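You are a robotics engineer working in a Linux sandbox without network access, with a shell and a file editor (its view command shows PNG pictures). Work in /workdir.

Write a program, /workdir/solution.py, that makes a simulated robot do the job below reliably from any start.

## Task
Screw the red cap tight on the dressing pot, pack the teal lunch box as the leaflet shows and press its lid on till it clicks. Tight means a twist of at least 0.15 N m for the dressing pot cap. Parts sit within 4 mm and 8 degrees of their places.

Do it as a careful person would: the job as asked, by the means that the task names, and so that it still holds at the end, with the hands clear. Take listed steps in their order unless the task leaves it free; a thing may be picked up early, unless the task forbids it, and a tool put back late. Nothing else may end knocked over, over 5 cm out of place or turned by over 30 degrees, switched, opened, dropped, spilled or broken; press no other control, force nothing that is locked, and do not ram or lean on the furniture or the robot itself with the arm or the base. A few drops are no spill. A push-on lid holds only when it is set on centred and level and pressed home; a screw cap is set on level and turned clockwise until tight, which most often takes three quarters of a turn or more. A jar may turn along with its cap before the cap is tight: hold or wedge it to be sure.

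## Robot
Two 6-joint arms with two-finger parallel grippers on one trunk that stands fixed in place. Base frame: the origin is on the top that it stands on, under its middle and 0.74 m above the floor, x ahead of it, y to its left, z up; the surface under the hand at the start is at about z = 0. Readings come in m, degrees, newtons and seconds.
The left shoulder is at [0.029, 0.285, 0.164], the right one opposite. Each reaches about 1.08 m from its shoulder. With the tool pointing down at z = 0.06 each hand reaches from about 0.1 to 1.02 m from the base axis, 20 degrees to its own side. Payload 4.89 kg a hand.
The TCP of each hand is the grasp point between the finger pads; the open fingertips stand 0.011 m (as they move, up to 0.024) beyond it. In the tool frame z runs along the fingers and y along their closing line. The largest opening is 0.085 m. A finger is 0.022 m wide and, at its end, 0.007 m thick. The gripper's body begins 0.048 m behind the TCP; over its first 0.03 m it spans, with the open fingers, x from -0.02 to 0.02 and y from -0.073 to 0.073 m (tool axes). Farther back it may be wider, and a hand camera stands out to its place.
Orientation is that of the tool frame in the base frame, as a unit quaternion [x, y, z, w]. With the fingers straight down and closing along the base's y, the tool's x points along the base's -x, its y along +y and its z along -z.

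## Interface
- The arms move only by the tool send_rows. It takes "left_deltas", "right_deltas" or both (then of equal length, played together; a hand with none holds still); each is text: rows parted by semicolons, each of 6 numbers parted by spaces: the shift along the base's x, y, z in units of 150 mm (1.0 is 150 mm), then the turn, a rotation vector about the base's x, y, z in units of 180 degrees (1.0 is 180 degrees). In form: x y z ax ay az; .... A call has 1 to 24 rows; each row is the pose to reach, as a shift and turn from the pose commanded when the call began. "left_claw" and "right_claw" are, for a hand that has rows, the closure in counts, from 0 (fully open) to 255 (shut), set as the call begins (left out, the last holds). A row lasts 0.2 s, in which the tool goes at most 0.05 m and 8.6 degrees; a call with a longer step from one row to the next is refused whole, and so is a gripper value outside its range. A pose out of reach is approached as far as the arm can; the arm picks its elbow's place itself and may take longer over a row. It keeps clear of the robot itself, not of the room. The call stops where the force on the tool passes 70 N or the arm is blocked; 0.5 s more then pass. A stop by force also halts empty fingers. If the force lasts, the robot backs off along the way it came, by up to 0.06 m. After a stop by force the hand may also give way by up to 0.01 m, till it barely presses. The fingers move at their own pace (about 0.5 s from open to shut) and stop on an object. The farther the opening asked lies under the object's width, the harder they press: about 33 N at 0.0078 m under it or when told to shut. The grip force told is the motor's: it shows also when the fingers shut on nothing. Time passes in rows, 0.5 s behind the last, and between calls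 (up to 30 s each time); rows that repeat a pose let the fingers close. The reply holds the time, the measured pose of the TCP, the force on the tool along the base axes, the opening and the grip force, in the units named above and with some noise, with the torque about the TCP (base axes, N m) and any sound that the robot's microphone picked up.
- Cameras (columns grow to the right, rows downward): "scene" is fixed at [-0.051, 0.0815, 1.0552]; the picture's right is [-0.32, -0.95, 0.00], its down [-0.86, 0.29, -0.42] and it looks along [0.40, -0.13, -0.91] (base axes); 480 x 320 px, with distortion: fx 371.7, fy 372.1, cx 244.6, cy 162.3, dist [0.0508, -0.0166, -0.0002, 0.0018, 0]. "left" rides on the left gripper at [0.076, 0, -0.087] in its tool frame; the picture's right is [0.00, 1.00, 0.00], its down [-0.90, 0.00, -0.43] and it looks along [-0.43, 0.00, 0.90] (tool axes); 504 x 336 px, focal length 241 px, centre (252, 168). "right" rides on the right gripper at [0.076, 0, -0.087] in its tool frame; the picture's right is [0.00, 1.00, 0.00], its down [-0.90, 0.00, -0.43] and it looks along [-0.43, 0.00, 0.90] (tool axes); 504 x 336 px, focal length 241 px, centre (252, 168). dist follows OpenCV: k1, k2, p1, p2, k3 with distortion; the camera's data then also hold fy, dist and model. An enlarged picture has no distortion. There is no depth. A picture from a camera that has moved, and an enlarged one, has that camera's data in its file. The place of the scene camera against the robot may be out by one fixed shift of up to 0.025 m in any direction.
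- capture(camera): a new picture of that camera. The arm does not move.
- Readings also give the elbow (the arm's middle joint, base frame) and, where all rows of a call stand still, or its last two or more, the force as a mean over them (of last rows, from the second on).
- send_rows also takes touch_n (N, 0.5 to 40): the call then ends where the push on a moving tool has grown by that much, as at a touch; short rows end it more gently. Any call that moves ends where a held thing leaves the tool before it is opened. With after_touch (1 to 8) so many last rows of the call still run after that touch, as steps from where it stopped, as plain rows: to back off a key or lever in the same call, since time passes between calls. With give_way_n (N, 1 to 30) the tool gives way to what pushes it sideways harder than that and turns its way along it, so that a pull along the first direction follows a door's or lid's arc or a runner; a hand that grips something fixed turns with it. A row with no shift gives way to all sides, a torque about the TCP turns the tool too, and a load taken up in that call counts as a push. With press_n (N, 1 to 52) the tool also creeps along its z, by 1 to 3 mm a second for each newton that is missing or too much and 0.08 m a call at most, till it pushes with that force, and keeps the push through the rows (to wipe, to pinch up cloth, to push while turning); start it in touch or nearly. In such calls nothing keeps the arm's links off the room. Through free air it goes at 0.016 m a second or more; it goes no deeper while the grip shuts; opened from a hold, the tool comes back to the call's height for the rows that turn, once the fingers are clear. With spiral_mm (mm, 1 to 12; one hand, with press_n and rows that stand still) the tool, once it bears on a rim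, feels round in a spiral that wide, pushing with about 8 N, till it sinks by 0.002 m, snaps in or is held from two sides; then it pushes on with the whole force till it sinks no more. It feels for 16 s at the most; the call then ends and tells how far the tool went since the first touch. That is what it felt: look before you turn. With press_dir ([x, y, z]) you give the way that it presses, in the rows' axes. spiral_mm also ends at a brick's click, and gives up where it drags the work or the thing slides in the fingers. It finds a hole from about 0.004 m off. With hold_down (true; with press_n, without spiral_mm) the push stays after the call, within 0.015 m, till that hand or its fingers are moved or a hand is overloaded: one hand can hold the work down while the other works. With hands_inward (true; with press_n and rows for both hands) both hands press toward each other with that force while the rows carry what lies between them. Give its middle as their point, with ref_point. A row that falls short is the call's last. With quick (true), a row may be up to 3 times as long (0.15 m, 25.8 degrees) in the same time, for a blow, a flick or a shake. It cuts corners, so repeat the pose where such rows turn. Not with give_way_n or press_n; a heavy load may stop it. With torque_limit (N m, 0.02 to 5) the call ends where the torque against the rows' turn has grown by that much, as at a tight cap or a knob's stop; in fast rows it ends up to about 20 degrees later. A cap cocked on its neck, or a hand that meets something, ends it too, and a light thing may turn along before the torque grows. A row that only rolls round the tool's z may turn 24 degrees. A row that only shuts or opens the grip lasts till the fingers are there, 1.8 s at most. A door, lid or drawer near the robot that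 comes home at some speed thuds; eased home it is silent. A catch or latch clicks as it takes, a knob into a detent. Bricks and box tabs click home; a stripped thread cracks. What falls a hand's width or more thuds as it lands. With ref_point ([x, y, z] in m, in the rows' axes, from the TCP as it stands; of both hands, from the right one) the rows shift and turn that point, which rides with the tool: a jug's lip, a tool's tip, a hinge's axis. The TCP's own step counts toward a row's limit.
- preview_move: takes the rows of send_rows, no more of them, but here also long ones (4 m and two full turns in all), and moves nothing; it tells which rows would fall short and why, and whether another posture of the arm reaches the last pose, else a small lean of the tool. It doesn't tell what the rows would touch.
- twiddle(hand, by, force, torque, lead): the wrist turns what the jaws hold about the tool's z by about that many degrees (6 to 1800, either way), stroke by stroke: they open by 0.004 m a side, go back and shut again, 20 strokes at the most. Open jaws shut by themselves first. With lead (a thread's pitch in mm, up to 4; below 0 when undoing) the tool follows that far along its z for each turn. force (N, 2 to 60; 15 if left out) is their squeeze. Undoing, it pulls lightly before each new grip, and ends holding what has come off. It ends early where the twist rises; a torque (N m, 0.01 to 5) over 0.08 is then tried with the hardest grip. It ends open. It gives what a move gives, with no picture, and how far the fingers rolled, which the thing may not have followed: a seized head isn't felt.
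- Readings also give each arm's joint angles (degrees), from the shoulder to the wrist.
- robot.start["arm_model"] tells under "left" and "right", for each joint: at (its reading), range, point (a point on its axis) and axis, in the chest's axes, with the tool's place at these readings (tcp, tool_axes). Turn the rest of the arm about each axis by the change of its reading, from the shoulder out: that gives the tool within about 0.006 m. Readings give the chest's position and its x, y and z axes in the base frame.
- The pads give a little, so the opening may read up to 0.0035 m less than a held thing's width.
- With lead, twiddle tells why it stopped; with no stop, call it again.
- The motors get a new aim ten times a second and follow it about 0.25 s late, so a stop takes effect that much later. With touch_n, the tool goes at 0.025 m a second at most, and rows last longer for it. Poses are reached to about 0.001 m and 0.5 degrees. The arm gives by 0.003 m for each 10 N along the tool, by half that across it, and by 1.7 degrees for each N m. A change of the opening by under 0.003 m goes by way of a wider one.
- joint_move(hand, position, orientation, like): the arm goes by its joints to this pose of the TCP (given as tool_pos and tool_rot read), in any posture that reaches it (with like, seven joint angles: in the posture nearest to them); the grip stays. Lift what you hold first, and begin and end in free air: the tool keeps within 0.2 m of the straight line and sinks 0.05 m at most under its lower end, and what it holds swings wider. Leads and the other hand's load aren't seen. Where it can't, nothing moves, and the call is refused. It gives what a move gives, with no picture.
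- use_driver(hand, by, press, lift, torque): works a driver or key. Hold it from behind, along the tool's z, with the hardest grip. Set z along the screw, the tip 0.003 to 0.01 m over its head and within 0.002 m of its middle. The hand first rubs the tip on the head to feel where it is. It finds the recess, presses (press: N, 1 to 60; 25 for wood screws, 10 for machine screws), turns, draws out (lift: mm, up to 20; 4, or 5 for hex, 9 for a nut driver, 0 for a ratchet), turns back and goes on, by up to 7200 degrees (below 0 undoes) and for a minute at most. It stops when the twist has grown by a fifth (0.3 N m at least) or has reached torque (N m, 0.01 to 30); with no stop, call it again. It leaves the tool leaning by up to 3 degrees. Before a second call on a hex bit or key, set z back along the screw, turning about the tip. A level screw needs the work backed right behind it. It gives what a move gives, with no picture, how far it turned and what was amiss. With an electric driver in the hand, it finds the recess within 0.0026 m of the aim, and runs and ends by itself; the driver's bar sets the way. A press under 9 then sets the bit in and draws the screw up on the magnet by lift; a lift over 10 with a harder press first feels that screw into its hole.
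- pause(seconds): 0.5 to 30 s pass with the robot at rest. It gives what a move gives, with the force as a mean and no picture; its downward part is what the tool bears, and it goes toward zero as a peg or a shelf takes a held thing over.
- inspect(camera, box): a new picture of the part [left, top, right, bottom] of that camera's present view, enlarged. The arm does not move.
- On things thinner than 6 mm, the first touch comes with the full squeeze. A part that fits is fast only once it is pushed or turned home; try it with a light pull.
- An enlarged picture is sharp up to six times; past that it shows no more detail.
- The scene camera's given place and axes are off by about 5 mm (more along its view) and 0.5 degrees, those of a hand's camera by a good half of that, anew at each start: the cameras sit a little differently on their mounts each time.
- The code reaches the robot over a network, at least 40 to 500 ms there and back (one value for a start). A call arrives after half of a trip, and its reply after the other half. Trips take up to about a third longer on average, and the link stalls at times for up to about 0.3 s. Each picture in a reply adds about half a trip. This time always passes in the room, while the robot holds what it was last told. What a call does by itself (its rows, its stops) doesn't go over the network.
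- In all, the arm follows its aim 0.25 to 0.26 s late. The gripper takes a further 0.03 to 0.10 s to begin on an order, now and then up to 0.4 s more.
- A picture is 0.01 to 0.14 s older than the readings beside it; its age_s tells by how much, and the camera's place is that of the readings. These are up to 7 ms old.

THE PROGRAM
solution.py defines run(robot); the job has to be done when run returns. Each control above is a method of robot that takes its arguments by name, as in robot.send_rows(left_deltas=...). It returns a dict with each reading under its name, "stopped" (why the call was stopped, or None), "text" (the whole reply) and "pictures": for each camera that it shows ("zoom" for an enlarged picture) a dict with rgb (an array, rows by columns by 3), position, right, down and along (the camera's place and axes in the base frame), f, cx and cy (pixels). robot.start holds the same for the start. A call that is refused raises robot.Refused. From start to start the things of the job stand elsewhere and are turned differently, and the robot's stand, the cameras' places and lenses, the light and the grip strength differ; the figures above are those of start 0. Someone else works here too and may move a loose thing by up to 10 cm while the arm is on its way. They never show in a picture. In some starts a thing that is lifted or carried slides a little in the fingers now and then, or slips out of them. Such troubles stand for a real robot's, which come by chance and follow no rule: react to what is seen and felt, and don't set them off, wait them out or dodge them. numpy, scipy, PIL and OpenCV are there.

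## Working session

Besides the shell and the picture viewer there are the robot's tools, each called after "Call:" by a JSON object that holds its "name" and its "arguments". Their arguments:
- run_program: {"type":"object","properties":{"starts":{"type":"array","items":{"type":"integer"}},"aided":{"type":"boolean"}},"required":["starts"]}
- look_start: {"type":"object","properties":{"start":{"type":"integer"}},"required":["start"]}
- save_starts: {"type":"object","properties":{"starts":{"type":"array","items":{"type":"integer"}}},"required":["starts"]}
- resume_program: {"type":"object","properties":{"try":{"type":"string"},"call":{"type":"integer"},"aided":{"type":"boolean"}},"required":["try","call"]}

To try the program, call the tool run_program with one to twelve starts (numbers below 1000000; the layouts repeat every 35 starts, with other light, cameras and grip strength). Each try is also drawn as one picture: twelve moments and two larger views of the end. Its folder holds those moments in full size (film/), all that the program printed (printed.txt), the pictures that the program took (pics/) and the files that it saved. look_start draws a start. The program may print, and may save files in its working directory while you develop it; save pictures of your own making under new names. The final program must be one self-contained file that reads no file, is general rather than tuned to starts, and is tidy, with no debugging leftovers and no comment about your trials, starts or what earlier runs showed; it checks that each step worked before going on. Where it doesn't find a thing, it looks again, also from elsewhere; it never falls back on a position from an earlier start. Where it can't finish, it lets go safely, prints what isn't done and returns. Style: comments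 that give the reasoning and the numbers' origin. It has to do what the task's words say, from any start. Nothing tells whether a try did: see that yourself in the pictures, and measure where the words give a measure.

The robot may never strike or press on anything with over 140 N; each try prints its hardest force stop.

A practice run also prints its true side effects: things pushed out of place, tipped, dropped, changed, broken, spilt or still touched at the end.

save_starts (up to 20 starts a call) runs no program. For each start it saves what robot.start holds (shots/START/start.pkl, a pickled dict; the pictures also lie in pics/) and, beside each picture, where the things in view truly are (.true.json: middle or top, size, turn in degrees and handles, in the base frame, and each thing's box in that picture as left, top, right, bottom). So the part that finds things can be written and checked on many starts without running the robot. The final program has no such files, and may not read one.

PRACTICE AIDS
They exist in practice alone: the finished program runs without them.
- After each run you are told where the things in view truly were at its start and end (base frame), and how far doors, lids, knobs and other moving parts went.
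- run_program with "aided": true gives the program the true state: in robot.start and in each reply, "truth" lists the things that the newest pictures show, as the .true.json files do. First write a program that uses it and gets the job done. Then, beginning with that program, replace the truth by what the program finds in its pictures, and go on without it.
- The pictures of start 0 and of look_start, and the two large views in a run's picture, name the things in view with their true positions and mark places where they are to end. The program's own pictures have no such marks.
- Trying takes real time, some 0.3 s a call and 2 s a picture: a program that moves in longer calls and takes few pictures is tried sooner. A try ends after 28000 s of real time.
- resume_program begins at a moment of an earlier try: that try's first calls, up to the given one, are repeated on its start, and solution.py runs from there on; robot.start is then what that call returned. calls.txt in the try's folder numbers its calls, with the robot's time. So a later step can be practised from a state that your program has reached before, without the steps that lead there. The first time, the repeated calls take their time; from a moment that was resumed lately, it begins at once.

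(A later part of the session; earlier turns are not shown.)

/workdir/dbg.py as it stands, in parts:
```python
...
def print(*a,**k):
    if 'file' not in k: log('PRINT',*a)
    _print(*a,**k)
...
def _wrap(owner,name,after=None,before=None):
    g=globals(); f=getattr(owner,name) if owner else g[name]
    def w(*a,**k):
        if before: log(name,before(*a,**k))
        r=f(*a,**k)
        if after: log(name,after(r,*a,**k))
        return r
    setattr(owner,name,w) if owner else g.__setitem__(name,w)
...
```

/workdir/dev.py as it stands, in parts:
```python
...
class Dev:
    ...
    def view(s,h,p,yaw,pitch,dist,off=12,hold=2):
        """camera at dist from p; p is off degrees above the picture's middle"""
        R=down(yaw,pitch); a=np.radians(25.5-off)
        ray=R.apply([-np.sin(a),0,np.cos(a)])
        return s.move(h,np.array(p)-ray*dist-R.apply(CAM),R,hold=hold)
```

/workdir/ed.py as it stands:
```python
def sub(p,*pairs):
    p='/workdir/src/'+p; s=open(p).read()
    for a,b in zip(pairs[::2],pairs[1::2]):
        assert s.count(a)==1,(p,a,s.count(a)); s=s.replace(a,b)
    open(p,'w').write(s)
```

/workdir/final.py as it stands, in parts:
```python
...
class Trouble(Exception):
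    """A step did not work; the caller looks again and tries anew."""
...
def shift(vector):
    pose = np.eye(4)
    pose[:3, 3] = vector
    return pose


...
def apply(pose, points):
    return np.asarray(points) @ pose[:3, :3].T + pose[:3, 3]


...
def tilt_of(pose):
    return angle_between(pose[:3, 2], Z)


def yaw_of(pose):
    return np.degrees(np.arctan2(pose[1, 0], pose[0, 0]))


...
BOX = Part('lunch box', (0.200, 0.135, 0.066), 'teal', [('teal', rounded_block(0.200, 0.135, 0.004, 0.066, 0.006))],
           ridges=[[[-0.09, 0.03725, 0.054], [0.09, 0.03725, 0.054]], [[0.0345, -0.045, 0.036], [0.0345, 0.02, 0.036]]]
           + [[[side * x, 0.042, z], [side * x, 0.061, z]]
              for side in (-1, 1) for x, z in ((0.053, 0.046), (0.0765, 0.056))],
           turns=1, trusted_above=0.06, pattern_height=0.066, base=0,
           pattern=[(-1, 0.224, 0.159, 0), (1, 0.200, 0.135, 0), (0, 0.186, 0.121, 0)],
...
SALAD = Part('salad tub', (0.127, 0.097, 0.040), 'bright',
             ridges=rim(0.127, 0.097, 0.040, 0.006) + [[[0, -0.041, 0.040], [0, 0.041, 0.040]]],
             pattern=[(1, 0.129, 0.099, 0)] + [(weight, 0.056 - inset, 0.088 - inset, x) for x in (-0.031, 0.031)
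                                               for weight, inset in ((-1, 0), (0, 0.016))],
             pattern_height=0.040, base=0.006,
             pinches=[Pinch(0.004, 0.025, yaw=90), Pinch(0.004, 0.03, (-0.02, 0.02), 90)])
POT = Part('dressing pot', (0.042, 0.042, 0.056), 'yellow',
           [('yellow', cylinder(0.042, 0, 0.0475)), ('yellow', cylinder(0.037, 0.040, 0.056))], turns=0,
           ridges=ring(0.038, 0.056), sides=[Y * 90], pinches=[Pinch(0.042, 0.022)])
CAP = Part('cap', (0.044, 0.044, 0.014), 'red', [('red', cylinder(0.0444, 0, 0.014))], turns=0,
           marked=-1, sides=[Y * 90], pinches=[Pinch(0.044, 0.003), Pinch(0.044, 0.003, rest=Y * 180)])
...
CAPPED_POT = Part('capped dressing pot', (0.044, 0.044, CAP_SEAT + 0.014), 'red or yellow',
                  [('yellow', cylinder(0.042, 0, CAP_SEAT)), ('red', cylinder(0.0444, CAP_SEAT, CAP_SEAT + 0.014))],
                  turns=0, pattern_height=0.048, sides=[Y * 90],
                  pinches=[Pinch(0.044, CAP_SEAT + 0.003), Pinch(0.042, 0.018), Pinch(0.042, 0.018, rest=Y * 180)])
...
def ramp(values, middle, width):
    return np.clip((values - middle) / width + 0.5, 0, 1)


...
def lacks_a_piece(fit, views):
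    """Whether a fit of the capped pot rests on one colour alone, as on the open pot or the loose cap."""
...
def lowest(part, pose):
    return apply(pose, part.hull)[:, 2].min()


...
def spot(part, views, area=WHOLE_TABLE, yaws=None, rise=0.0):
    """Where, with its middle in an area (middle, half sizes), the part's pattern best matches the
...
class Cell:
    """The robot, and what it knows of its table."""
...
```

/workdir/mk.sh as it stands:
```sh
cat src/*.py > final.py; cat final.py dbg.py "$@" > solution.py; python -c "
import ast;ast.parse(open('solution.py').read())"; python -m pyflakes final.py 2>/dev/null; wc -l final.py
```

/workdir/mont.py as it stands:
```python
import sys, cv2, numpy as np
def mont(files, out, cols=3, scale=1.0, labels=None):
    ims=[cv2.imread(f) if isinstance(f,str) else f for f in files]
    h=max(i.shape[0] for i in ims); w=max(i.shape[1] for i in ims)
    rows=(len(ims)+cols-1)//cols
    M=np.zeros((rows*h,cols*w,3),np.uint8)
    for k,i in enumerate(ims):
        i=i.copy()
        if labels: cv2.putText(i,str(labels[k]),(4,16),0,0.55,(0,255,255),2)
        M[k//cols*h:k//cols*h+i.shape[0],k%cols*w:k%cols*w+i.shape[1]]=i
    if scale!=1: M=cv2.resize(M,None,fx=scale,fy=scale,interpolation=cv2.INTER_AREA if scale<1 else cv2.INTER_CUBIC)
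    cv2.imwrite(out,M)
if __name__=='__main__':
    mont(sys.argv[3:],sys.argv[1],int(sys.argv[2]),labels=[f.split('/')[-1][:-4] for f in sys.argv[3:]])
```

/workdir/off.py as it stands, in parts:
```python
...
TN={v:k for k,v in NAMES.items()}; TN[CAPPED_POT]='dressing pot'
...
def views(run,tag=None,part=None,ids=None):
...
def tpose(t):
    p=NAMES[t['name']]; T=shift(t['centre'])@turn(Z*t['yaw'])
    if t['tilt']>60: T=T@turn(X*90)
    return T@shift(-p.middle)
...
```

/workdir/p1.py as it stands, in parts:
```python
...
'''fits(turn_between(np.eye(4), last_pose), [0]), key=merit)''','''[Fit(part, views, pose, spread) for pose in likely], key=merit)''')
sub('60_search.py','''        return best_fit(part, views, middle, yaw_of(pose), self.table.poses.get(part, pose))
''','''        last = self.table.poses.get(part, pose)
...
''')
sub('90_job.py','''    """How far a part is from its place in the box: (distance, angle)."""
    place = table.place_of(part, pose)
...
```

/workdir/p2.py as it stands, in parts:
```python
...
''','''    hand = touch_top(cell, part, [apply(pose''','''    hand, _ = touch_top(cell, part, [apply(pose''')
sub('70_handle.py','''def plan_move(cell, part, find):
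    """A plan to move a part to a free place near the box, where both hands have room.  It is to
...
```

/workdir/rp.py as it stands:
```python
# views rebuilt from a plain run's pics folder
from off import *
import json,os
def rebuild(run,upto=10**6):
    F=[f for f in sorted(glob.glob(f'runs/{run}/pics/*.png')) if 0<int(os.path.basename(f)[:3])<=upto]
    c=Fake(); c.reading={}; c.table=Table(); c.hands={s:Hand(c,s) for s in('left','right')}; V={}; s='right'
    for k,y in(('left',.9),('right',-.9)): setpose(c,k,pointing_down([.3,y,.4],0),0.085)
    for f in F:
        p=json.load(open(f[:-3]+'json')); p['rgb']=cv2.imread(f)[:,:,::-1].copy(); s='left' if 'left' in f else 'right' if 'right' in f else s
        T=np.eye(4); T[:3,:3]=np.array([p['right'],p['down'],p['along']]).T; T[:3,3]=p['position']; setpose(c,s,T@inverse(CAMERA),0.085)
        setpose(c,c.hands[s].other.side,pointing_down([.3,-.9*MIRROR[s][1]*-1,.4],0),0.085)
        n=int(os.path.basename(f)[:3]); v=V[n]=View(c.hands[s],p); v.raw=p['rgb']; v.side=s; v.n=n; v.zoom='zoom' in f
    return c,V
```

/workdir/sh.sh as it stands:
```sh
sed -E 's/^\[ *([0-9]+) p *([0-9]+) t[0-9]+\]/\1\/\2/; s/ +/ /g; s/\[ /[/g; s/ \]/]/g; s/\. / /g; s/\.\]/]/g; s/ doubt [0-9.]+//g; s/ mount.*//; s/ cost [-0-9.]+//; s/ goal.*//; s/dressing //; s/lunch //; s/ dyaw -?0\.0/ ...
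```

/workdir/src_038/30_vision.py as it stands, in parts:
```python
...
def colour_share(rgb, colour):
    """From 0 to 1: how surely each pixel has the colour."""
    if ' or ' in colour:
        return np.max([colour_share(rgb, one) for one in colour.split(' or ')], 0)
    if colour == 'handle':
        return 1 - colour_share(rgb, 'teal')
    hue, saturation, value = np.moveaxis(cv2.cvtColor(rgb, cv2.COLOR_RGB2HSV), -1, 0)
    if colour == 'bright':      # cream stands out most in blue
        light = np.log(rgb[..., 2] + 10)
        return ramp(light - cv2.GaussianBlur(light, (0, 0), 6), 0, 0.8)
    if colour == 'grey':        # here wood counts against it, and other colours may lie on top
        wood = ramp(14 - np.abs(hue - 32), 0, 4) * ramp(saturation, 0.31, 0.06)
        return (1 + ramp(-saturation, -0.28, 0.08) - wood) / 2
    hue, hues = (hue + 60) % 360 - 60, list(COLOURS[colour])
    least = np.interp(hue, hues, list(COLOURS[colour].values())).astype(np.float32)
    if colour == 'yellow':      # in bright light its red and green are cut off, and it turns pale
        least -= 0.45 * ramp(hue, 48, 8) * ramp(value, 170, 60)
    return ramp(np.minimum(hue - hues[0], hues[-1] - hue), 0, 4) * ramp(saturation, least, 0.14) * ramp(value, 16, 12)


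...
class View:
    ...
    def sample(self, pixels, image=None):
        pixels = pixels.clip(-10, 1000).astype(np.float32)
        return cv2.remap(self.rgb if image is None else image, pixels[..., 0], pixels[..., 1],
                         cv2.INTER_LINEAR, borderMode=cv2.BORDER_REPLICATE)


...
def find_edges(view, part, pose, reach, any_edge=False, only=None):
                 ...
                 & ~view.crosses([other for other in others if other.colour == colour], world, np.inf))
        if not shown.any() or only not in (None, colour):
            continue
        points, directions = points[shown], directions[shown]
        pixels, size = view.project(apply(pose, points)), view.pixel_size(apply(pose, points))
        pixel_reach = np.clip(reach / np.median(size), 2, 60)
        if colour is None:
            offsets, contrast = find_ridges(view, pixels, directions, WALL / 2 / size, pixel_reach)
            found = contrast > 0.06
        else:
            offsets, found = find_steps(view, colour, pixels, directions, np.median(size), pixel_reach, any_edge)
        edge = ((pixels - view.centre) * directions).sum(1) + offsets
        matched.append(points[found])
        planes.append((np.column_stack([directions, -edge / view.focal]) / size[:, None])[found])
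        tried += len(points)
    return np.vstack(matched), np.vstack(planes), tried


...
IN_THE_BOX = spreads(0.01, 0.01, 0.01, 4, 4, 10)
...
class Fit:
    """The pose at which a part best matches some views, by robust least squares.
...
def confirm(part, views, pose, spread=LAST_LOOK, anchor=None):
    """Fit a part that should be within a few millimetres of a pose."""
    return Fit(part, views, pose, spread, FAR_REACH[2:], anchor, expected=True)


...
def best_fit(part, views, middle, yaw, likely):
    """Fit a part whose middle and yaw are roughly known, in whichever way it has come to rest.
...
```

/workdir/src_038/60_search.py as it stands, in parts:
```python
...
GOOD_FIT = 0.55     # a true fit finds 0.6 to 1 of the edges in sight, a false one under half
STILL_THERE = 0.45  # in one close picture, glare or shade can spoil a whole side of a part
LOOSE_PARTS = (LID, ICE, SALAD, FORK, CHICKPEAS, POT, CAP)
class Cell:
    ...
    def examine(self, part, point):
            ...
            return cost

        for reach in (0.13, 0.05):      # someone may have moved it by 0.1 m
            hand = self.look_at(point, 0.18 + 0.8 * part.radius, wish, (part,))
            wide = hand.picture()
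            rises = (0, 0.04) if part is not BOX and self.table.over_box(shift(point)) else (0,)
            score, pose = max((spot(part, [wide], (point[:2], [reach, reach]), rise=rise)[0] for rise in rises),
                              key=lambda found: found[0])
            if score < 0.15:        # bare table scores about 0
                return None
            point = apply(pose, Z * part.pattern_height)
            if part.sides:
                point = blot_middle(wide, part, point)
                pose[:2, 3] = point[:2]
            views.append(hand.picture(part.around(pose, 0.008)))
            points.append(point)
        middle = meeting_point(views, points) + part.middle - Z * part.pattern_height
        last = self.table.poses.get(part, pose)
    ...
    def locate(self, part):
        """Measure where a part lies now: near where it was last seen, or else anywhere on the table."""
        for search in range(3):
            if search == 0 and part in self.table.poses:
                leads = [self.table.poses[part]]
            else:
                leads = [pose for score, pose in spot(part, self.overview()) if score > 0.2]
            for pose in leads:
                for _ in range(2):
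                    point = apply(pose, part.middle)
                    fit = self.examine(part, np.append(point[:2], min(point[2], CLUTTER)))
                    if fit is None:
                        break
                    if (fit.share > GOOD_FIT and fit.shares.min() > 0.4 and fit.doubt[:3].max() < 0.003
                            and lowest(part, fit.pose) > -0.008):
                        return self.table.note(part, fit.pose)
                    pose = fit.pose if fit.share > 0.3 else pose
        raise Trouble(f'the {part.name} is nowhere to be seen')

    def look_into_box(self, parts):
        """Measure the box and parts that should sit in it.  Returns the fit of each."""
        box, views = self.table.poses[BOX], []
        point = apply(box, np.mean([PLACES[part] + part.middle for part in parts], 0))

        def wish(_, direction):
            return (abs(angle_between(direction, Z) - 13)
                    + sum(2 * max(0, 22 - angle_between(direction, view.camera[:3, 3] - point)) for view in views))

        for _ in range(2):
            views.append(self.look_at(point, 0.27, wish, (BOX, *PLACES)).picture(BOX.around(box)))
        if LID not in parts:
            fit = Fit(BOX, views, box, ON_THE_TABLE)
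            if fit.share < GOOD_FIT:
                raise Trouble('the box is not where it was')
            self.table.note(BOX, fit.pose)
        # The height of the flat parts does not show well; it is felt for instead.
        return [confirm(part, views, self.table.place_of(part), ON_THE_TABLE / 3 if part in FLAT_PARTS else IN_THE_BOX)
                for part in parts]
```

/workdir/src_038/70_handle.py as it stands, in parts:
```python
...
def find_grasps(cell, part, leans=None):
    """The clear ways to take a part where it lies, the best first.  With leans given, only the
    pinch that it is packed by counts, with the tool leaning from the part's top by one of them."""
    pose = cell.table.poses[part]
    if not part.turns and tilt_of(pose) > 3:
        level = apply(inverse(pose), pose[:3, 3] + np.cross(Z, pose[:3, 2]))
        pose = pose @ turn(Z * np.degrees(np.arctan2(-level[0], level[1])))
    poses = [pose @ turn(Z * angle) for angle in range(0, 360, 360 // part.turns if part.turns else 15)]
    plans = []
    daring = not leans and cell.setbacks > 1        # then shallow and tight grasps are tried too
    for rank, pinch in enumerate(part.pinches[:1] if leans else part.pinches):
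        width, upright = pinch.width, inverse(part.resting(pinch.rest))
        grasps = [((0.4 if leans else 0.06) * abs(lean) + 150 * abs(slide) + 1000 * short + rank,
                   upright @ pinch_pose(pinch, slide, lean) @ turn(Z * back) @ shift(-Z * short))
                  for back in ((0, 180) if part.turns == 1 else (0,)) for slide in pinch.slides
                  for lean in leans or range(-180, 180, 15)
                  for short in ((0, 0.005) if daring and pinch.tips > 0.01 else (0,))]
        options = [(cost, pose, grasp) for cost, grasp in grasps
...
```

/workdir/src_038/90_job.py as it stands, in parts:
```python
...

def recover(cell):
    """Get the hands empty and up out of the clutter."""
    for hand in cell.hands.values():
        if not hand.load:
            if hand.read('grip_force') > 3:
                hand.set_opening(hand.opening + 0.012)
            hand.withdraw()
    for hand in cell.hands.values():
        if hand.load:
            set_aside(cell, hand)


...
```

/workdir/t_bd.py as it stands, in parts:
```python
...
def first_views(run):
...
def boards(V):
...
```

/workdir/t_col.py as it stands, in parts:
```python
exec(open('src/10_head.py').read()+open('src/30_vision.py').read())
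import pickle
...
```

View /workdir/v/m.png

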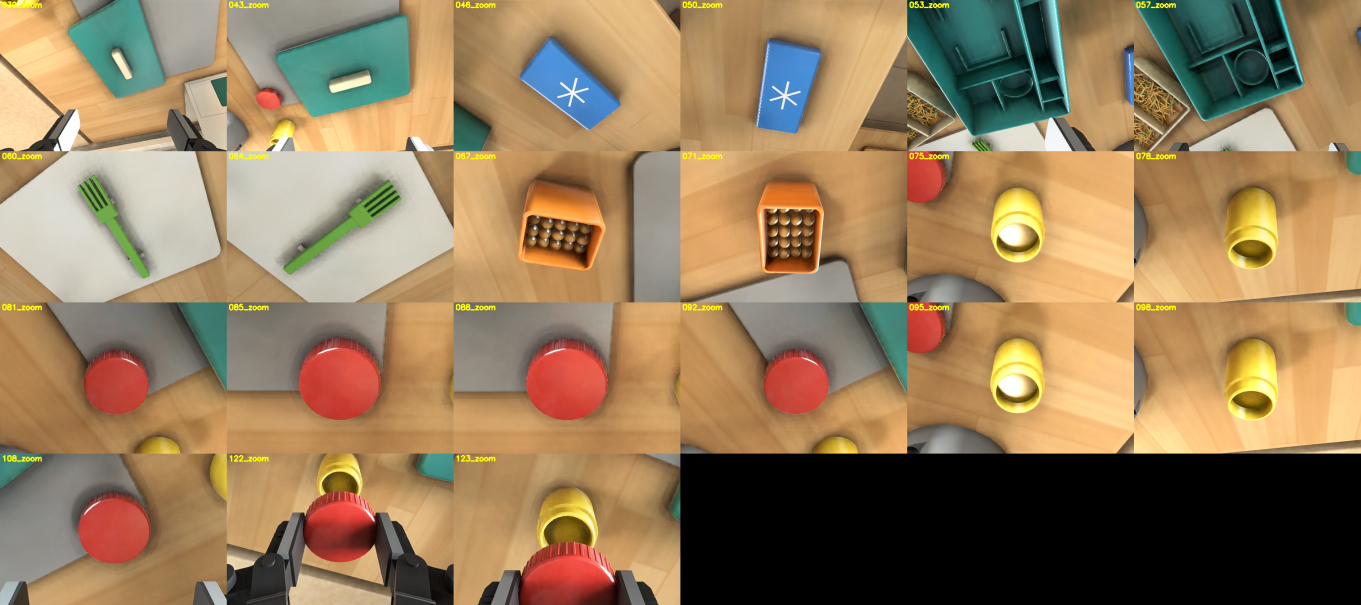

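```bash
cd /workdir; export OMP_NUM_THREADS=1 OPENBLAS_NUM_THREADS=1; cat > t_sa.py <<'E'
from t_bd import *
import off
_cs=off.colour_share
def cs2(rgb,colour):
    s=_cs(rgb,colour)
    return s+(0.5-s)*_cs(rgb,'teal') if colour=='bright' else s
def cs3(rgb,colour):
    s=_cs(rgb,colour)
    if colour!='bright': return s
    return s+(0.5-s)*ramp(cv2.GaussianBlur(rgb[...,1]-rgb[...,0],(0,0),2),10,10)
runs=[os.path.basename(d) for d in sorted(glob.glob('runs/0[23]*_start*')) if (os.path.exists(d+'/views.pkl') or glob.glob(d+'/pics/00[1-9]*.png')) and os.path.basename(d)[:3] in('025','028','030','031','034','037','038','039')]
for run in runs[int(sys.argv[1])::2]:
    V=first_views(run); off.colour_share=_cs; boards(V); out=[]
    for f in(_cs,cs2,cs3):
        off.colour_share=f; r=spot(SALAD,V); out.append(f'{r[0][0]:.2f} {r[1][0]:.2f} {(r[0][1][:2,3]*100).round().astype(int)} {(r[1][1][:2,3]*100).round().astype(int)}')
    print(run,' | '.join(out),flush=True)
E
python t_sa.py 0 > /tmp/a.txt 2>&1 & python t_sa.py 1 > /tmp/b.txt 2>&1; wait; cat /tmp/a.txt /tmp/b.txt | wc -l; cat /tmp/a.txt /tmp/b.txt | awk '{print $2-$3, $0}' | sort -n | head -16 | cut -c1-160
```

```text
65
0.01 028_start0 0.25 0.24 [46 26] [39 26] | 0.25 0.24 [46 26] [39 26] | 0.25 0.24 [46 26] [39 26]
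0.01 031_start50 0.20 0.19 [50 21] [ 24 -10] | 0.20 0.14 [50 21] [ 42 -63] | 0.20 0.14 [50 21] [46 15]
0.02 030_start0 0.26 0.24 [46 26] [39 26] | 0.26 0.24 [46 26] [39 26] | 0.26 0.24 [46 26] [39 26]
0.02 037_start102 0.23 0.21 [50 42] [22  6] | 0.23 0.14 [50 42] [55 38] | 0.23 0.14 [50 42] [55 38]
0.03 028_start22 0.25 0.22 [39  5] [24  4] | 0.25 0.22 [39  5] [33  4] | 0.25 0.22 [39  5] [33  4]
0.03 030_start1 0.44 0.41 [45 41] [41 36] | 0.44 0.41 [45 41] [41 36] | 0.44 0.40 [45 41] [41 36]
0.03 039_start232 0.24 0.21 [23 -1] [24  4] | 0.19 0.16 [39  5] [32  5] | 0.18 0.15 [39  5] [32  5]
0.04 030_start22 0.26 0.22 [39  6] [24  4] | 0.26 0.22 [39  6] [33  4] | 0.26 0.22 [39  6] [33  4]
0.04 038_start210 0.27 0.23 [46 26] [40 26] | 0.27 0.23 [46 26] [40 26] | 0.27 0.23 [46 26] [40 26]
0.05 038_start211 0.40 0.35 [45 41] [41 36] | 0.40 0.35 [45 41] [41 36] | 0.40 0.35 [45 41] [41 36]
0.06 038_start212 0.31 0.25 [46 44] [40 44] | 0.31 0.25 [46 44] [40 44] | 0.31 0.25 [46 44] [40 44]
0.06 038_start217 0.33 0.27 [40 22] [38 28] | 0.33 0.27 [40 22] [38 28] | 0.33 0.27 [40 22] [38 28]
0.07 031_start49 0.27 0.20 [47 43] [37  8] | 0.27 0.19 [47 43] [51 39] | 0.27 0.19 [47 43] [51 39]
0.08 025_start7 0.37 0.29 [40 21] [37 27] | 0.37 0.29 [40 21] [37 27] | 0.37 0.29 [40 21] [37 27]
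0.08 039_start224 0.31 0.23 [46 43] [51 38] | 0.31 0.23 [46 43] [51 38] | 0.31 0.23 [46 43] [51 38]
0.09 025_start15 0.31 0.22 [50 21] [ 24 -12] | 0.31 0.20 [50 21] [53 26] | 0.31 0.20 [50 21] [53 26]
```

```bash
cd /workdir; export OMP_NUM_THREADS=1 OPENBLAS_NUM_THREADS=1; cat > t_sb2.py <<'E'
from rp import *
# the false fit
c,V=rebuild('039_start232',60); U=[V[53],V[57]]
for s,m in(('right',[.9,.8,-3.6]),('left',[-.4,1,-1.8])): c.hands[s].mount=shift(np.array(m)/1000)
if sys.argv[1]=='0':
  S=[spot(SALAD,[V[n-1]],([.23,-.01],[.13,.13]),rise=r)[0] for n in(53,57) for r in(0,.04)]; print('spot',[(round(float(s),2),p[:2,3].round(2)) for s,p in S])
  for xy in((.23,-.01),(.24,.04),(.22,.05)):
    f=best_fit(SALAD,U,np.array([*xy,.04]),81,[]); print('false',f.shares.round(2),apply(f.pose,SALAD.middle).round(3),round(tilt_of(f.pose)))
R=[];Q=[];B=[]
for f in sorted(glob.glob('runs/0[23]*/views.pkl'))[-42:][int(sys.argv[1])::2]:
    run=os.path.dirname(f); W=views(run,'examine',SALAD)
    for w in W:
        t=w.truth.get('salad tub')
        if not t or t['tilt']>8: continue
        if w.focal<242:
            s,P=max((spot(SALAD,[w],(t['centre'][:2],[.13,.13]),rise=r)[0] for r in((0,.04) if t['centre'][2]>.035 else(0,))),key=lambda x:x[0]); R.append((round(float(s),2),int(np.linalg.norm(P[:2,3]-t['centre'][:2])*1000)))
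        else: Q.append(round(float(Fit(SALAD,[w],tpose(t),IN_THE_BOX).share),2))
    for w in views(run,'look_into_box',SALAD):
        if w.truth.get('salad tub'): B.append(round(float(confirm(SALAD,[w],tpose(w.truth['salad tub']),IN_THE_BOX).share),2))
print(len(R),sorted(R)[:8],'far',[r for r in R if r[1]>15]); print(len(Q),sorted(Q)[:8],np.mean(Q).round(3)); print(len(B),sorted(B)[:8],np.mean(B).round(3))
E
both(){ python t_sb2.py 0 > /tmp/a.txt 2>&1 & python t_sb2.py 1 > /tmp/b.txt 2>&1; wait; cat /tmp/a.txt /tmp/b.txt | cut -c1-330; }
echo BEFORE; both
python - <<'E'
from ed import sub
sub('30_vision.py',
"""    if colour == 'bright':      # cream stands out most in blue
        light = np.log(rgb[..., 2] + 10)
        return ramp(light - cv2.GaussianBlur(light, (0, 0), 6), 0, 0.8)
""","""    if colour == 'bright':      # cream stands out most in blue; so would the box's walls, which do not count
        light = np.log(rgb[..., 2] + 10)
        return ramp((light - cv2.GaussianBlur(light, (0, 0), 6)) * (1 - colour_share(rgb, 'teal')), 0, 0.8)
""",
"""            found = contrast > 0.06
""","""            found = contrast > 0.06
            if part is not BOX:     # the box's walls and dividers could pass for a tub's rim
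                found &= colour_share(view.sample((pixels + offsets[:, None] * directions)[None]), 'teal')[0] < 0.5
""")
sub('60_search.py',
"""STILL_THERE = 0.45""","""FAINTEST = 0.12     # the least score for spotting: bare table gives about 0, the pale salad tub 0.2 or more
STILL_THERE = 0.45""",
"            if score < 0.15:        # bare table scores about 0\n","            if score < FAINTEST:\n",
"if score > 0.2]","if score > FAINTEST]",
'''    def look_into_box(self, parts):''','''    def survey(self):
        """Measure all loose parts anew: one that has been moved may be what is in the way."""
        for part in [part for part in self.table.poses if part.pinches and part not in self.table.packed]:
            with suppress(Trouble):
                self.locate(part)

    def look_into_box(self, parts):''')
sub('70_handle.py',"daring = not leans and cell.setbacks > 1        # then shallow and tight grasps are tried too",
"daring = not leans and cell.setbacks % 4 > 1    # after two setbacks, two tries with shallow and tight grasps too")
sub('90_job.py',"""            recover(cell)
            step(cell, *arguments)""","""            recover(cell)
            if cell.setbacks % 3 == 2:
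                cell.survey()
            step(cell, *arguments)""")
E
echo AFTER; both
```

```text
BEFORE
spot [(0.27, array([0.21, 0.08])), (0.21, array([0.16, 0.04])), (0.25, array([0.24, 0.09])), (0.2, array([0.23, 0.04]))]
false [0.63 0.69] [ 0.227 -0.018  0.06 ] 1
false [0.63 0.69] [ 0.227 -0.018  0.06 ] 1
false [0.37 0.58] [ 0.202 -0.016  0.066] 15
76 [(0.18, 16), (0.2, 60), (0.22, 0), (0.22, 3), (0.23, 0), (0.29, 0), (0.31, 0), (0.31, 3)] far [(0.2, 60), (0.18, 16)]
76 [0.76, 0.86, 0.91, 0.92, 0.93, 0.94, 0.97, 0.97] 0.986
70 [0.71, 0.8, 0.82, 0.82, 0.82, 0.83, 0.84, 0.85] 0.957
76 [(0.17, 19), (0.21, 57), (0.22, 60), (0.25, 60), (0.29, 3), (0.32, 2), (0.32, 2), (0.33, 5)] far [(0.22, 60), (0.21, 57), (0.25, 60), (0.17, 19)]
76 [0.92, 0.93, 0.95, 0.95, 0.97, 0.97, 0.97, 0.97] 0.989
66 [0.77, 0.82, 0.82, 0.82, 0.86, 0.91, 0.92, 0.93] 0.972
AFTER
spot [(0.21, array([0.32, 0.03])), (0.19, array([0.29, 0.02])), (0.22, array([0.32, 0.04])), (0.17, array([0.34, 0.08]))]
false [0.27 0.01] [0.242 0.048 0.05 ] 3
false [0.25 0.37] [0.265 0.137 0.028] 11
false [0.28 0.37] [0.265 0.137 0.028] 11
76 [(0.18, 16), (0.2, 60), (0.22, 0), (0.22, 3), (0.23, 0), (0.29, 0), (0.31, 0), (0.31, 3)] far [(0.2, 60), (0.18, 16)]
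76 [0.76, 0.86, 0.91, 0.92, 0.93, 0.94, 0.97, 0.97] 0.986
70 [0.79, 0.81, 0.82, 0.82, 0.82, 0.83, 0.84, 0.85] 0.959
76 [(0.17, 19), (0.21, 57), (0.22, 60), (0.25, 60), (0.29, 3), (0.32, 2), (0.32, 2), (0.33, 5)] far [(0.22, 60), (0.21, 57), (0.25, 60), (0.17, 19)]
76 [0.92, 0.93, 0.95, 0.95, 0.97, 0.97, 0.97, 0.97] 0.989
66 [0.77, 0.82, 0.82, 0.86, 0.89, 0.91, 0.92, 0.93] 0.973
```

```bash
cd /workdir; export OMP_NUM_THREADS=1 OPENBLAS_NUM_THREADS=1; python - <<'E'
from ed import sub
sub('60_search.py',"the pale salad tub 0.2 or more","the pale salad tub 0.17 or more")
E
cat > t_x2.py <<'E'
from off import *
import os,collections
res=collections.defaultdict(list); t0=time.time(); n=0
for f in sorted(glob.glob('runs/03[0147]*/views.pkl'))[int(sys.argv[1])::2]:
    if time.time()-t0>430: break
    run=os.path.dirname(f); ALL=views(run); n+=1
    for A in (*LOOSE_PARTS,BOX,CAPPED_POT):
        W=[v for v in ALL if v.tag=='examine' and v.part==A.name][:4]
        if A is BOX and len(W)<4: W=[v for v in ALL if v.tag=='calibrate']; W=[W[0],W[1],W[0],W[3]] if W else []
        if len(W)<4 or TN[A] not in W[3].truth: continue
        mid=np.array(W[3].truth[TN[A]]['centre'])
        for B in (*LOOSE_PARTS,BOX,CAPPED_POT):
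            if B is A or A is CAPPED_POT and B in(POT,CAP): continue
            keep=[dict(v.things) for v in W]
            for v in W: v.things.pop(A,None); v.things.pop(B,None)
            s,P=spot(B,[W[0]],(mid[:2],[.04,.04])); tb=W[3].truth.get(TN[B])
            if s>FAINTEST and (B is CAPPED_POT or not tb or np.linalg.norm(P[:2,3]-tb['centre'][:2])>B.radius):
                U=[W[1],W[3]]; fit=best_fit(B,U,np.append(P[:2,3],max(mid[2],B.size[2]/2)),yaw_of(P),[])
                ok=fit.share>GOOD_FIT and fit.shares.min()>.4 and fit.doubt[:3].max()<.003 and lowest(B,fit.pose)>-.008 and not lacks_a_piece(fit,U)
                res[A.name,B.name].append((round(float(fit.share),2),round(float(s),2),bool(ok)))
            for v,k in zip(W,keep): v.things=k
print(n,'runs')
for (a,b),r in sorted(res.items()): print(f'{a} as {b}: spotted {len(r)} accepted {sum(x[2] for x in r)} top {sorted(r)[-2:]}')
E
timeout 560 python t_x2.py 0 > /tmp/a.txt 2>&1 & timeout 560 python t_x2.py 1 > /tmp/b.txt 2>&1; wait; cat /tmp/a.txt /tmp/b.txt | cut -c1-200
```

```text
Traceback (most recent call last):
  File "/workdir/t_x2.py", line 16, in <module>
    s,P=spot(B,[W[0]],(mid[:2],[.04,.04])); tb=W[3].truth.get(TN[B])
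    ^^^
ValueError: too many values to unpack (expected 2)
Traceback (most recent call last):
  File "/workdir/t_x2.py", line 16, in <module>
    s,P=spot(B,[W[0]],(mid[:2],[.04,.04])); tb=W[3].truth.get(TN[B])
    ^^^
ValueError: too many values to unpack (expected 2)
```

```bash
cd /workdir; export OMP_NUM_THREADS=1 OPENBLAS_NUM_THREADS=1; sed -i 's/\[.04,.04\])); tb/[.04,.04]))[0]; tb/' t_x2.py
timeout 560 python t_x2.py 0 > /tmp/a.txt 2>&1 & timeout 560 python t_x2.py 1 > /tmp/b.txt 2>&1; wait; cat /tmp/a.txt /tmp/b.txt | cut -c1-200
```

```text
13 runs
cap as capped dressing pot: spotted 13 accepted 0 top [(0.6, 0.61, False), (0.61, 0.46, False)]
cap as dressing pot: spotted 1 accepted 0 top [(0.22, 0.14, False)]
cap as lid: spotted 3 accepted 0 top [(0.09, 0.24, False), (0.52, 0.25, False)]
cap as salad tub: spotted 2 accepted 0 top [(0.12, 0.14, False), (0.18, 0.14, False)]
capped dressing pot as chickpea tub: spotted 1 accepted 0 top [(0.17, 0.2, False)]
capped dressing pot as fork: spotted 1 accepted 0 top [(0.06, 0.16, False)]
capped dressing pot as lid: spotted 2 accepted 0 top [(0.03, 0.13, False), (0.06, 0.25, False)]
capped dressing pot as lunch box: spotted 1 accepted 0 top [(0.1, 0.15, False)]
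capped dressing pot as salad tub: spotted 3 accepted 0 top [(0.26, 0.15, False), (0.28, 0.13, False)]
chickpea tub as lunch box: spotted 2 accepted 0 top [(0.2, 0.14, False), (0.31, 0.14, False)]
chickpea tub as salad tub: spotted 10 accepted 0 top [(0.35, 0.14, False), (0.36, 0.2, False)]
dressing pot as capped dressing pot: spotted 12 accepted 0 top [(0.56, 0.72, False), (0.59, 0.75, False)]
dressing pot as salad tub: spotted 3 accepted 0 top [(0.19, 0.18, False), (0.41, 0.18, False)]
fork as capped dressing pot: spotted 2 accepted 0 top [(0.28, 0.13, False), (0.37, 0.21, False)]
fork as dressing pot: spotted 1 accepted 0 top [(0.41, 0.21, False)]
fork as salad tub: spotted 2 accepted 0 top [(0.09, 0.12, False), (0.42, 0.14, False)]
ice brick as fork: spotted 1 accepted 0 top [(0.76, 0.15, False)]
ice brick as lunch box: spotted 1 accepted 0 top [(0.17, 0.12, False)]
ice brick as salad tub: spotted 3 accepted 0 top [(0.29, 0.12, False), (0.32, 0.21, False)]
lid as lunch box: spotted 13 accepted 0 top [(0.28, 0.41, False), (0.63, 0.36, False)]
lunch box as capped dressing pot: spotted 4 accepted 0 top [(0.31, 0.44, False), (0.55, 0.23, False)]
lunch box as dressing pot: spotted 3 accepted 0 top [(0.5, 0.41, False), (0.64, 0.42, False)]
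lunch box as lid: spotted 13 accepted 0 top [(0.44, 0.21, False), (0.45, 0.32, False)]
lunch box as salad tub: spotted 2 accepted 0 top [(0.11, 0.13, False), (0.23, 0.14, False)]
salad tub as capped dressing pot: spotted 12 accepted 0 top [(0.34, 0.2, False), (0.38, 0.49, False)]
salad tub as dressing pot: spotted 11 accepted 0 top [(0.43, 0.16, False), (0.54, 0.52, False)]
salad tub as fork: spotted 1 accepted 0 top [(0.12, 0.17, False)]
13 runs
cap as capped dressing pot: spotted 13 accepted 0 top [(0.58, 0.57, False), (0.59, 0.57, False)]
cap as lid: spotted 2 accepted 0 top [(0.0, 0.13, False), (0.0, 0.17, False)]
cap as lunch box: spotted 1 accepted 0 top [(0.06, 0.18, False)]
cap as salad tub: spotted 1 accepted 0 top [(0.1, 0.13, False)]
capped dressing pot as lid: spotted 1 accepted 0 top [(0.06, 0.25, False)]
capped dressing pot as lunch box: spotted 1 accepted 0 top [(0.05, 0.13, False)]
capped dressing pot as salad tub: spotted 5 accepted 0 top [(0.27, 0.12, False), (0.27, 0.13, False)]
chickpea tub as capped dressing pot: spotted 1 accepted 0 top [(0.29, 0.19, False)]
chickpea tub as lid: spotted 2 accepted 0 top [(0.02, 0.14, False), (0.03, 0.13, False)]
chickpea tub as lunch box: spotted 1 accepted 0 top [(0.09, 0.19, False)]
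chickpea tub as salad tub: spotted 10 accepted 0 top [(0.34, 0.16, False), (0.42, 0.14, False)]
dressing pot as capped dressing pot: spotted 13 accepted 0 top [(0.44, 0.61, False), (0.56, 0.84, False)]
dressing pot as salad tub: spotted 1 accepted 0 top [(0.2, 0.12, False)]
fork as salad tub: spotted 1 accepted 0 top [(0.19, 0.13, False)]
ice brick as fork: spotted 6 accepted 0 top [(0.49, 0.15, False), (0.53, 0.14, False)]
ice brick as lunch box: spotted 2 accepted 0 top [(0.1, 0.13, False), (0.48, 0.16, False)]
ice brick as salad tub: spotted 2 accepted 0 top [(0.2, 0.12, False), (0.45, 0.12, False)]
lid as lunch box: spotted 13 accepted 0 top [(0.26, 0.4, False), (0.26, 0.41, False)]
lunch box as cap: spotted 2 accepted 0 top [(0.0, 0.29, False), (0.65, 0.37, False)]
lunch box as capped dressing pot: spotted 3 accepted 0 top [(0.41, 0.29, False), (0.64, 0.16, False)]
lunch box as dressing pot: spotted 2 accepted 0 top [(0.46, 0.3, False), (0.49, 0.25, False)]
lunch box as lid: spotted 13 accepted 0 top [(0.47, 0.15, False), (0.47, 0.23, False)]
salad tub as capped dressing pot: spotted 11 accepted 0 top [(0.22, 0.25, False), (0.25, 0.31, False)]
salad tub as dressing pot: spotted 12 accepted 0 top [(0.38, 0.23, False), (0.44, 0.24, False)]
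```

```bash
cd /workdir; cat > e14.py <<'E'


# ---- experiment: two made-up setbacks before each step, so that the survey runs at every stage
_pe=persist
def persist(cell,step,*a):
    def st(cell,*a):
        if cell.setbacks<2 and step not in(Cell.explore,): raise Trouble('made up')
        step(cell,*a)
    return _pe(cell,st,*a)
_pr=print
def print(*a,**k):
    if 'made up' not in str(a[0]): _pr(*a,**k)
_wrap(Cell,'survey',before=lambda c:'')
E
sh mk.sh e14.py
```

```text
2200 final.py
```

Call:
{"name": "run_program", "arguments": {"starts": [232,120], "aided": true}}

```text
start 232: the program ran to its end; ended at 2404 s after 1740 calls; force stops 0; side effects: none; picture: runs/040_start232/film.png
truly, at the start (base frame, m): teal lunch box middle [0.219, 0.016, 0.033], turned 81.0 degrees; salad tub middle [0.389, 0.057, 0.02], turned 14.0 degrees; chickpea tub middle [0.164, -0.181, 0.028], turned -21.0 degrees; dressing pot middle [0.228, -0.448, 0.028], turned -39.0 degrees; lunch fork middle [0.332, 0.25, 0.02], turned -90.0 degrees; dressing pot cap middle [0.237, -0.361, 0.015], turned 7.0 degrees; lunch box lid middle [0.4, -0.341, 0.025], turned -174.0 degrees; lunch box leaflet middle [0.62, -0.004, 0.133], turned -91.0 degrees; grey lunch box board middle [0.356, -0.265, 0.004], turned -90.0 degrees; white lunch box board middle [0.356, 0.25, 0.008], turned -90.0 degrees
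truly, at the end (base frame, m): teal lunch box middle [0.218, 0.018, 0.033], turned 82.0 degrees; salad tub middle [0.228, -0.016, 0.04], turned 82.0 degrees; chickpea tub middle [0.268, 0.077, 0.032], turned 81.0 degrees; dressing pot middle [0.217, 0.085, 0.032], turned -124.0 degrees; lunch fork middle [0.168, 0.024, 0.05], turned 81.0 degrees; dressing pot cap middle [0.217, 0.085, 0.058], turned -73.0 degrees; lunch box lid middle [0.218, 0.018, 0.074], turned 81.0 degrees; grey lunch box board middle [0.356, -0.265, 0.004], turned -90.0 degrees; lunch box leaflet middle [0.62, -0.004, 0.133], turned -91.0 degrees; white lunch box board middle [0.356, 0.25, 0.008], turned -90.0 degrees
Setback: the salad tub slipped out of the fingers.
Setback: the fork slipped out of the fingers.
Setback: the fork is nowhere to be seen.
Setback: the fork is nowhere to be seen.
Setback: the fork is nowhere to be seen.
Setback: the fork is nowhere to be seen.
Setback: the fork is nowhere to be seen.
Setback: the fork is nowhere to be seen.
The lunch box is packed and shut.
real 2848 cpu 455 calls 1740 pics 928

start 120: the program ran to its end; ended at 1552 s after 829 calls; force stops 0; side effects: none; picture: runs/040_start120/film.png
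truly, at the start (base frame, m): teal lunch box middle [0.208, -0.101, 0.033], turned -3.0 degrees; ice brick middle [0.22, 0.241, 0.015], turned 26.0 degrees; salad tub middle [0.496, 0.209, 0.027], turned -120.0 degrees; chickpea tub middle [0.409, -0.09, 0.028], turned -105.0 degrees; dressing pot middle [0.334, -0.221, 0.032], turned 13.0 degrees; lunch fork middle [0.332, 0.15, 0.02], turned -90.0 degrees; dressing pot cap middle [0.143, -0.224, 0.007], turned 134.0 degrees; lunch box lid middle [0.407, -0.469, 0.026], turned 76.0 degrees; lunch box leaflet middle [0.606, -0.1, 0.133], turned -90.0 degrees; grey lunch box board middle [0.359, -0.361, 0.004], turned -89.0 degrees; white lunch box board middle [0.356, 0.15, 0.008], turned -90.0 degrees
truly, at the end (base frame, m): teal lunch box middle [0.209, -0.1, 0.033], turned -3.0 degrees; salad tub middle [0.177, -0.113, 0.04], turned 177.0 degrees; chickpea tub middle [0.275, -0.144, 0.032], turned 177.0 degrees; dressing pot middle [0.277, -0.091, 0.032], turned -149.0 degrees; lunch fork middle [0.21, -0.049, 0.05], turned -3.0 degrees; dressing pot cap middle [0.277, -0.091, 0.058], turned 117.0 degrees; lunch box lid middle [0.209, -0.1, 0.074], turned 177.0 degrees; grey lunch box board middle [0.359, -0.361, 0.004], turned -90.0 degrees; white lunch box board middle [0.356, 0.15, 0.008], turned -90.0 degrees; lunch box leaflet middle [0.606, -0.1, 0.133], turned -90.0 degrees
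Setback: the chickpea tub slipped out of the fingers.
Setback: the chickpea tub does not lie in the fingers as it should.
Setback: the fork slipped out of the fingers.
Setback: the lid slipped out of the fingers.
The lunch box is packed and shut.
real 1781 cpu 130 calls 829 pics 321
```

```bash
cd /workdir; awk '/fork slipped/{f=1} f' runs/040_start232/log.txt | grep -E "examine fork|PRINT|coax|pick fork|plan_move" | sed -e 's/examine fork//' -e 's/  */ /g' | cut -c1-150 > /tmp/f.txt; wc -l /tmp/f.txt; head -12 /tmp/f.txt; echo ...; tail -8 /tmp/f.txt; grep -B3 -A1 "chickpea tub does not lie" runs/040_start120/log.txt | sh sh.sh 190; cat t_v.py
```

```text
142 /tmp/f.txt
[550 p236 t802] PRINT Setback: the fork slipped out of the fingers.
[564 p244 t817] at [ 332. -112. 17.] err [-3. 4.7 7.1] tilt 54.7/90 dyaw -0.8 sh [0.35 0.58] n [124 163] doubt 1.0
[570 p248 t825] at [ 334. -116. 9.] err [-0.8 1.2 -1.2] tilt 30.2/90 dyaw -3.2 sh [0.28 0.5 ] n [175 174] doubt 0.4
[586 p257 t846] at [ 334. -120. 12.] err [-0.7 -2.8 2. ] tilt 7.2/90 dyaw 4.8 sh [0.23 0.65] n [185 184] doubt 0.3
[592 p261 t854] at [ 336. -112. 4.] err [ 0.6 5.1 -6. ] tilt 0.0/90 dyaw -3.1 sh [0.23 0.51] n [127 162] doubt 0.6
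[599 p265 t863] at [ 335. -115. 5.] err [ 0.3 2. -4.6] tilt 54.7/90 dyaw -0.8 sh [0.89 0.39] n [150 116] doubt 0.6
[605 p269 t871] at [ 333. -116. 8.] err [-1.7 1.5 -1.5] tilt 30.0/90 dyaw -3.0 sh [0.26 0.52] n [175 129] doubt 0.5
[611 p273 t879] at [ 329. -121. 18.] err [-6.1 -4.4 7.6] tilt 30.3/90 dyaw 2.9 sh [0.22 0.71] n [ 91 172] doubt 0.8
[617 p277 t885] at [ 336. -112. 1.] err [ 0.6 4.8 -9. ] tilt 30.7/90 dyaw -1.6 sh [0.93 0.32] n [171 112] doubt 0.6
[633 p286 t908] at [ 335. -114. 5.] err [ 0.1 3.3 -5.3] tilt 30.3/90 dyaw -1.7 sh [0.56 0.29] n [172 146] doubt 0.5
[639 p290 t914] at [ 333. -114. 7.] err [-1.6 2.7 -3.1] tilt 30.1/90 dyaw -1.5 sh [0.31 0.54] n [107 126] doubt 1.0
[645 p294 t921] at [ 335. -114. 7.] err [-0.2 2.6 -3.2] tilt 2.6/90 dyaw -4.1 sh [0.41 0.26] n [170 117] doubt 0.8
...
[1605 p875 t2215] at [ 385. -114. 6.] err [ 0.7 3.1 -3.6] tilt 5.8/90 dyaw -4.5 sh [0.8 0.23] n [178 154] doubt 0.4
[1611 p879 t2221] at [ 382. -118. 15.] err [-1.7 -1.3 5.2] tilt 55.0/90 dyaw 177.2 sh [0.58 0.3 ] n [158 125] doubt 0.8
[1617 p883 t2227] at [ 384. -120. 14.] err [ 0.1 -2.8 3.6] tilt 29.8/90 dyaw 6.0 sh [0.2 0.64] n [137 175] doubt 0.7
[1623 p887 t2235] at [ 383. -114. 7.] err [-0.7 2.5 -2.8] tilt 30.2/90 dyaw 0.5 sh [0.42 0.86] n [106 154] doubt 0.6
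[1623 p887 t2235] plan_move fork
[1635 p891 t2259] at [ 385. -110. 4.] err [ 0.2 -0.1 -0. ] tilt 0.0/0 dyaw 0.2 sh [0.9 0.95] n [124 172] doubt 0.5
[1635 p891 t2259] pick fork right cost 25.5 lean 15 open 0.020 tool yaw -13 goal [0.167 0.025 0.067]
[1740 p928 t2403] PRINT The lunch box is packed and shut.
573/229 feel False off [0.1 0.9 -1.1] [0.1 0 0.1] last fit chickpea tub at [387 -88 22] err [-0.8 -0.1 -0.5] tilt 86.1/88 dyaw 0.3 sh [0.55]
575/229 pick grip 0.0574 29.8
577/230 in hand chickpea tub at [419 -41 116] err [-16 27.4 -4.5] tilt 0.3/11 dyaw -0.1 moved [0 0 0] [0 0 0] sh [0.23, 0.22, 0.26, 0.3, 0.34, 0.17] [152]
577/230 ! the chickpea tub does not lie in the fingers as it should.
578/230 set_aside chickpea tub
# t_v.py run:id:part ...   draws the part at its noted pose
exec(open('off.py').read())
ims=[];lab=[];C={}
for spec in sys.argv[1:]:
    r,i,n=spec.split(':'); v,=views(r,ids=[int(i)])
    if n:
        p=BYNAME[n]; pose=v.things[p]; f=Fit(p,[v],pose,LAST_LOOK,FAR_REACH[2:]); print(spec,v.tag,round(f.share,2),f.tried); ims.append(draw(v,p,f.pose))
    else: ims.append(img(v))
    lab.append(spec[4:])
mont(ims,'v/m.png',4,0.62,lab)
```

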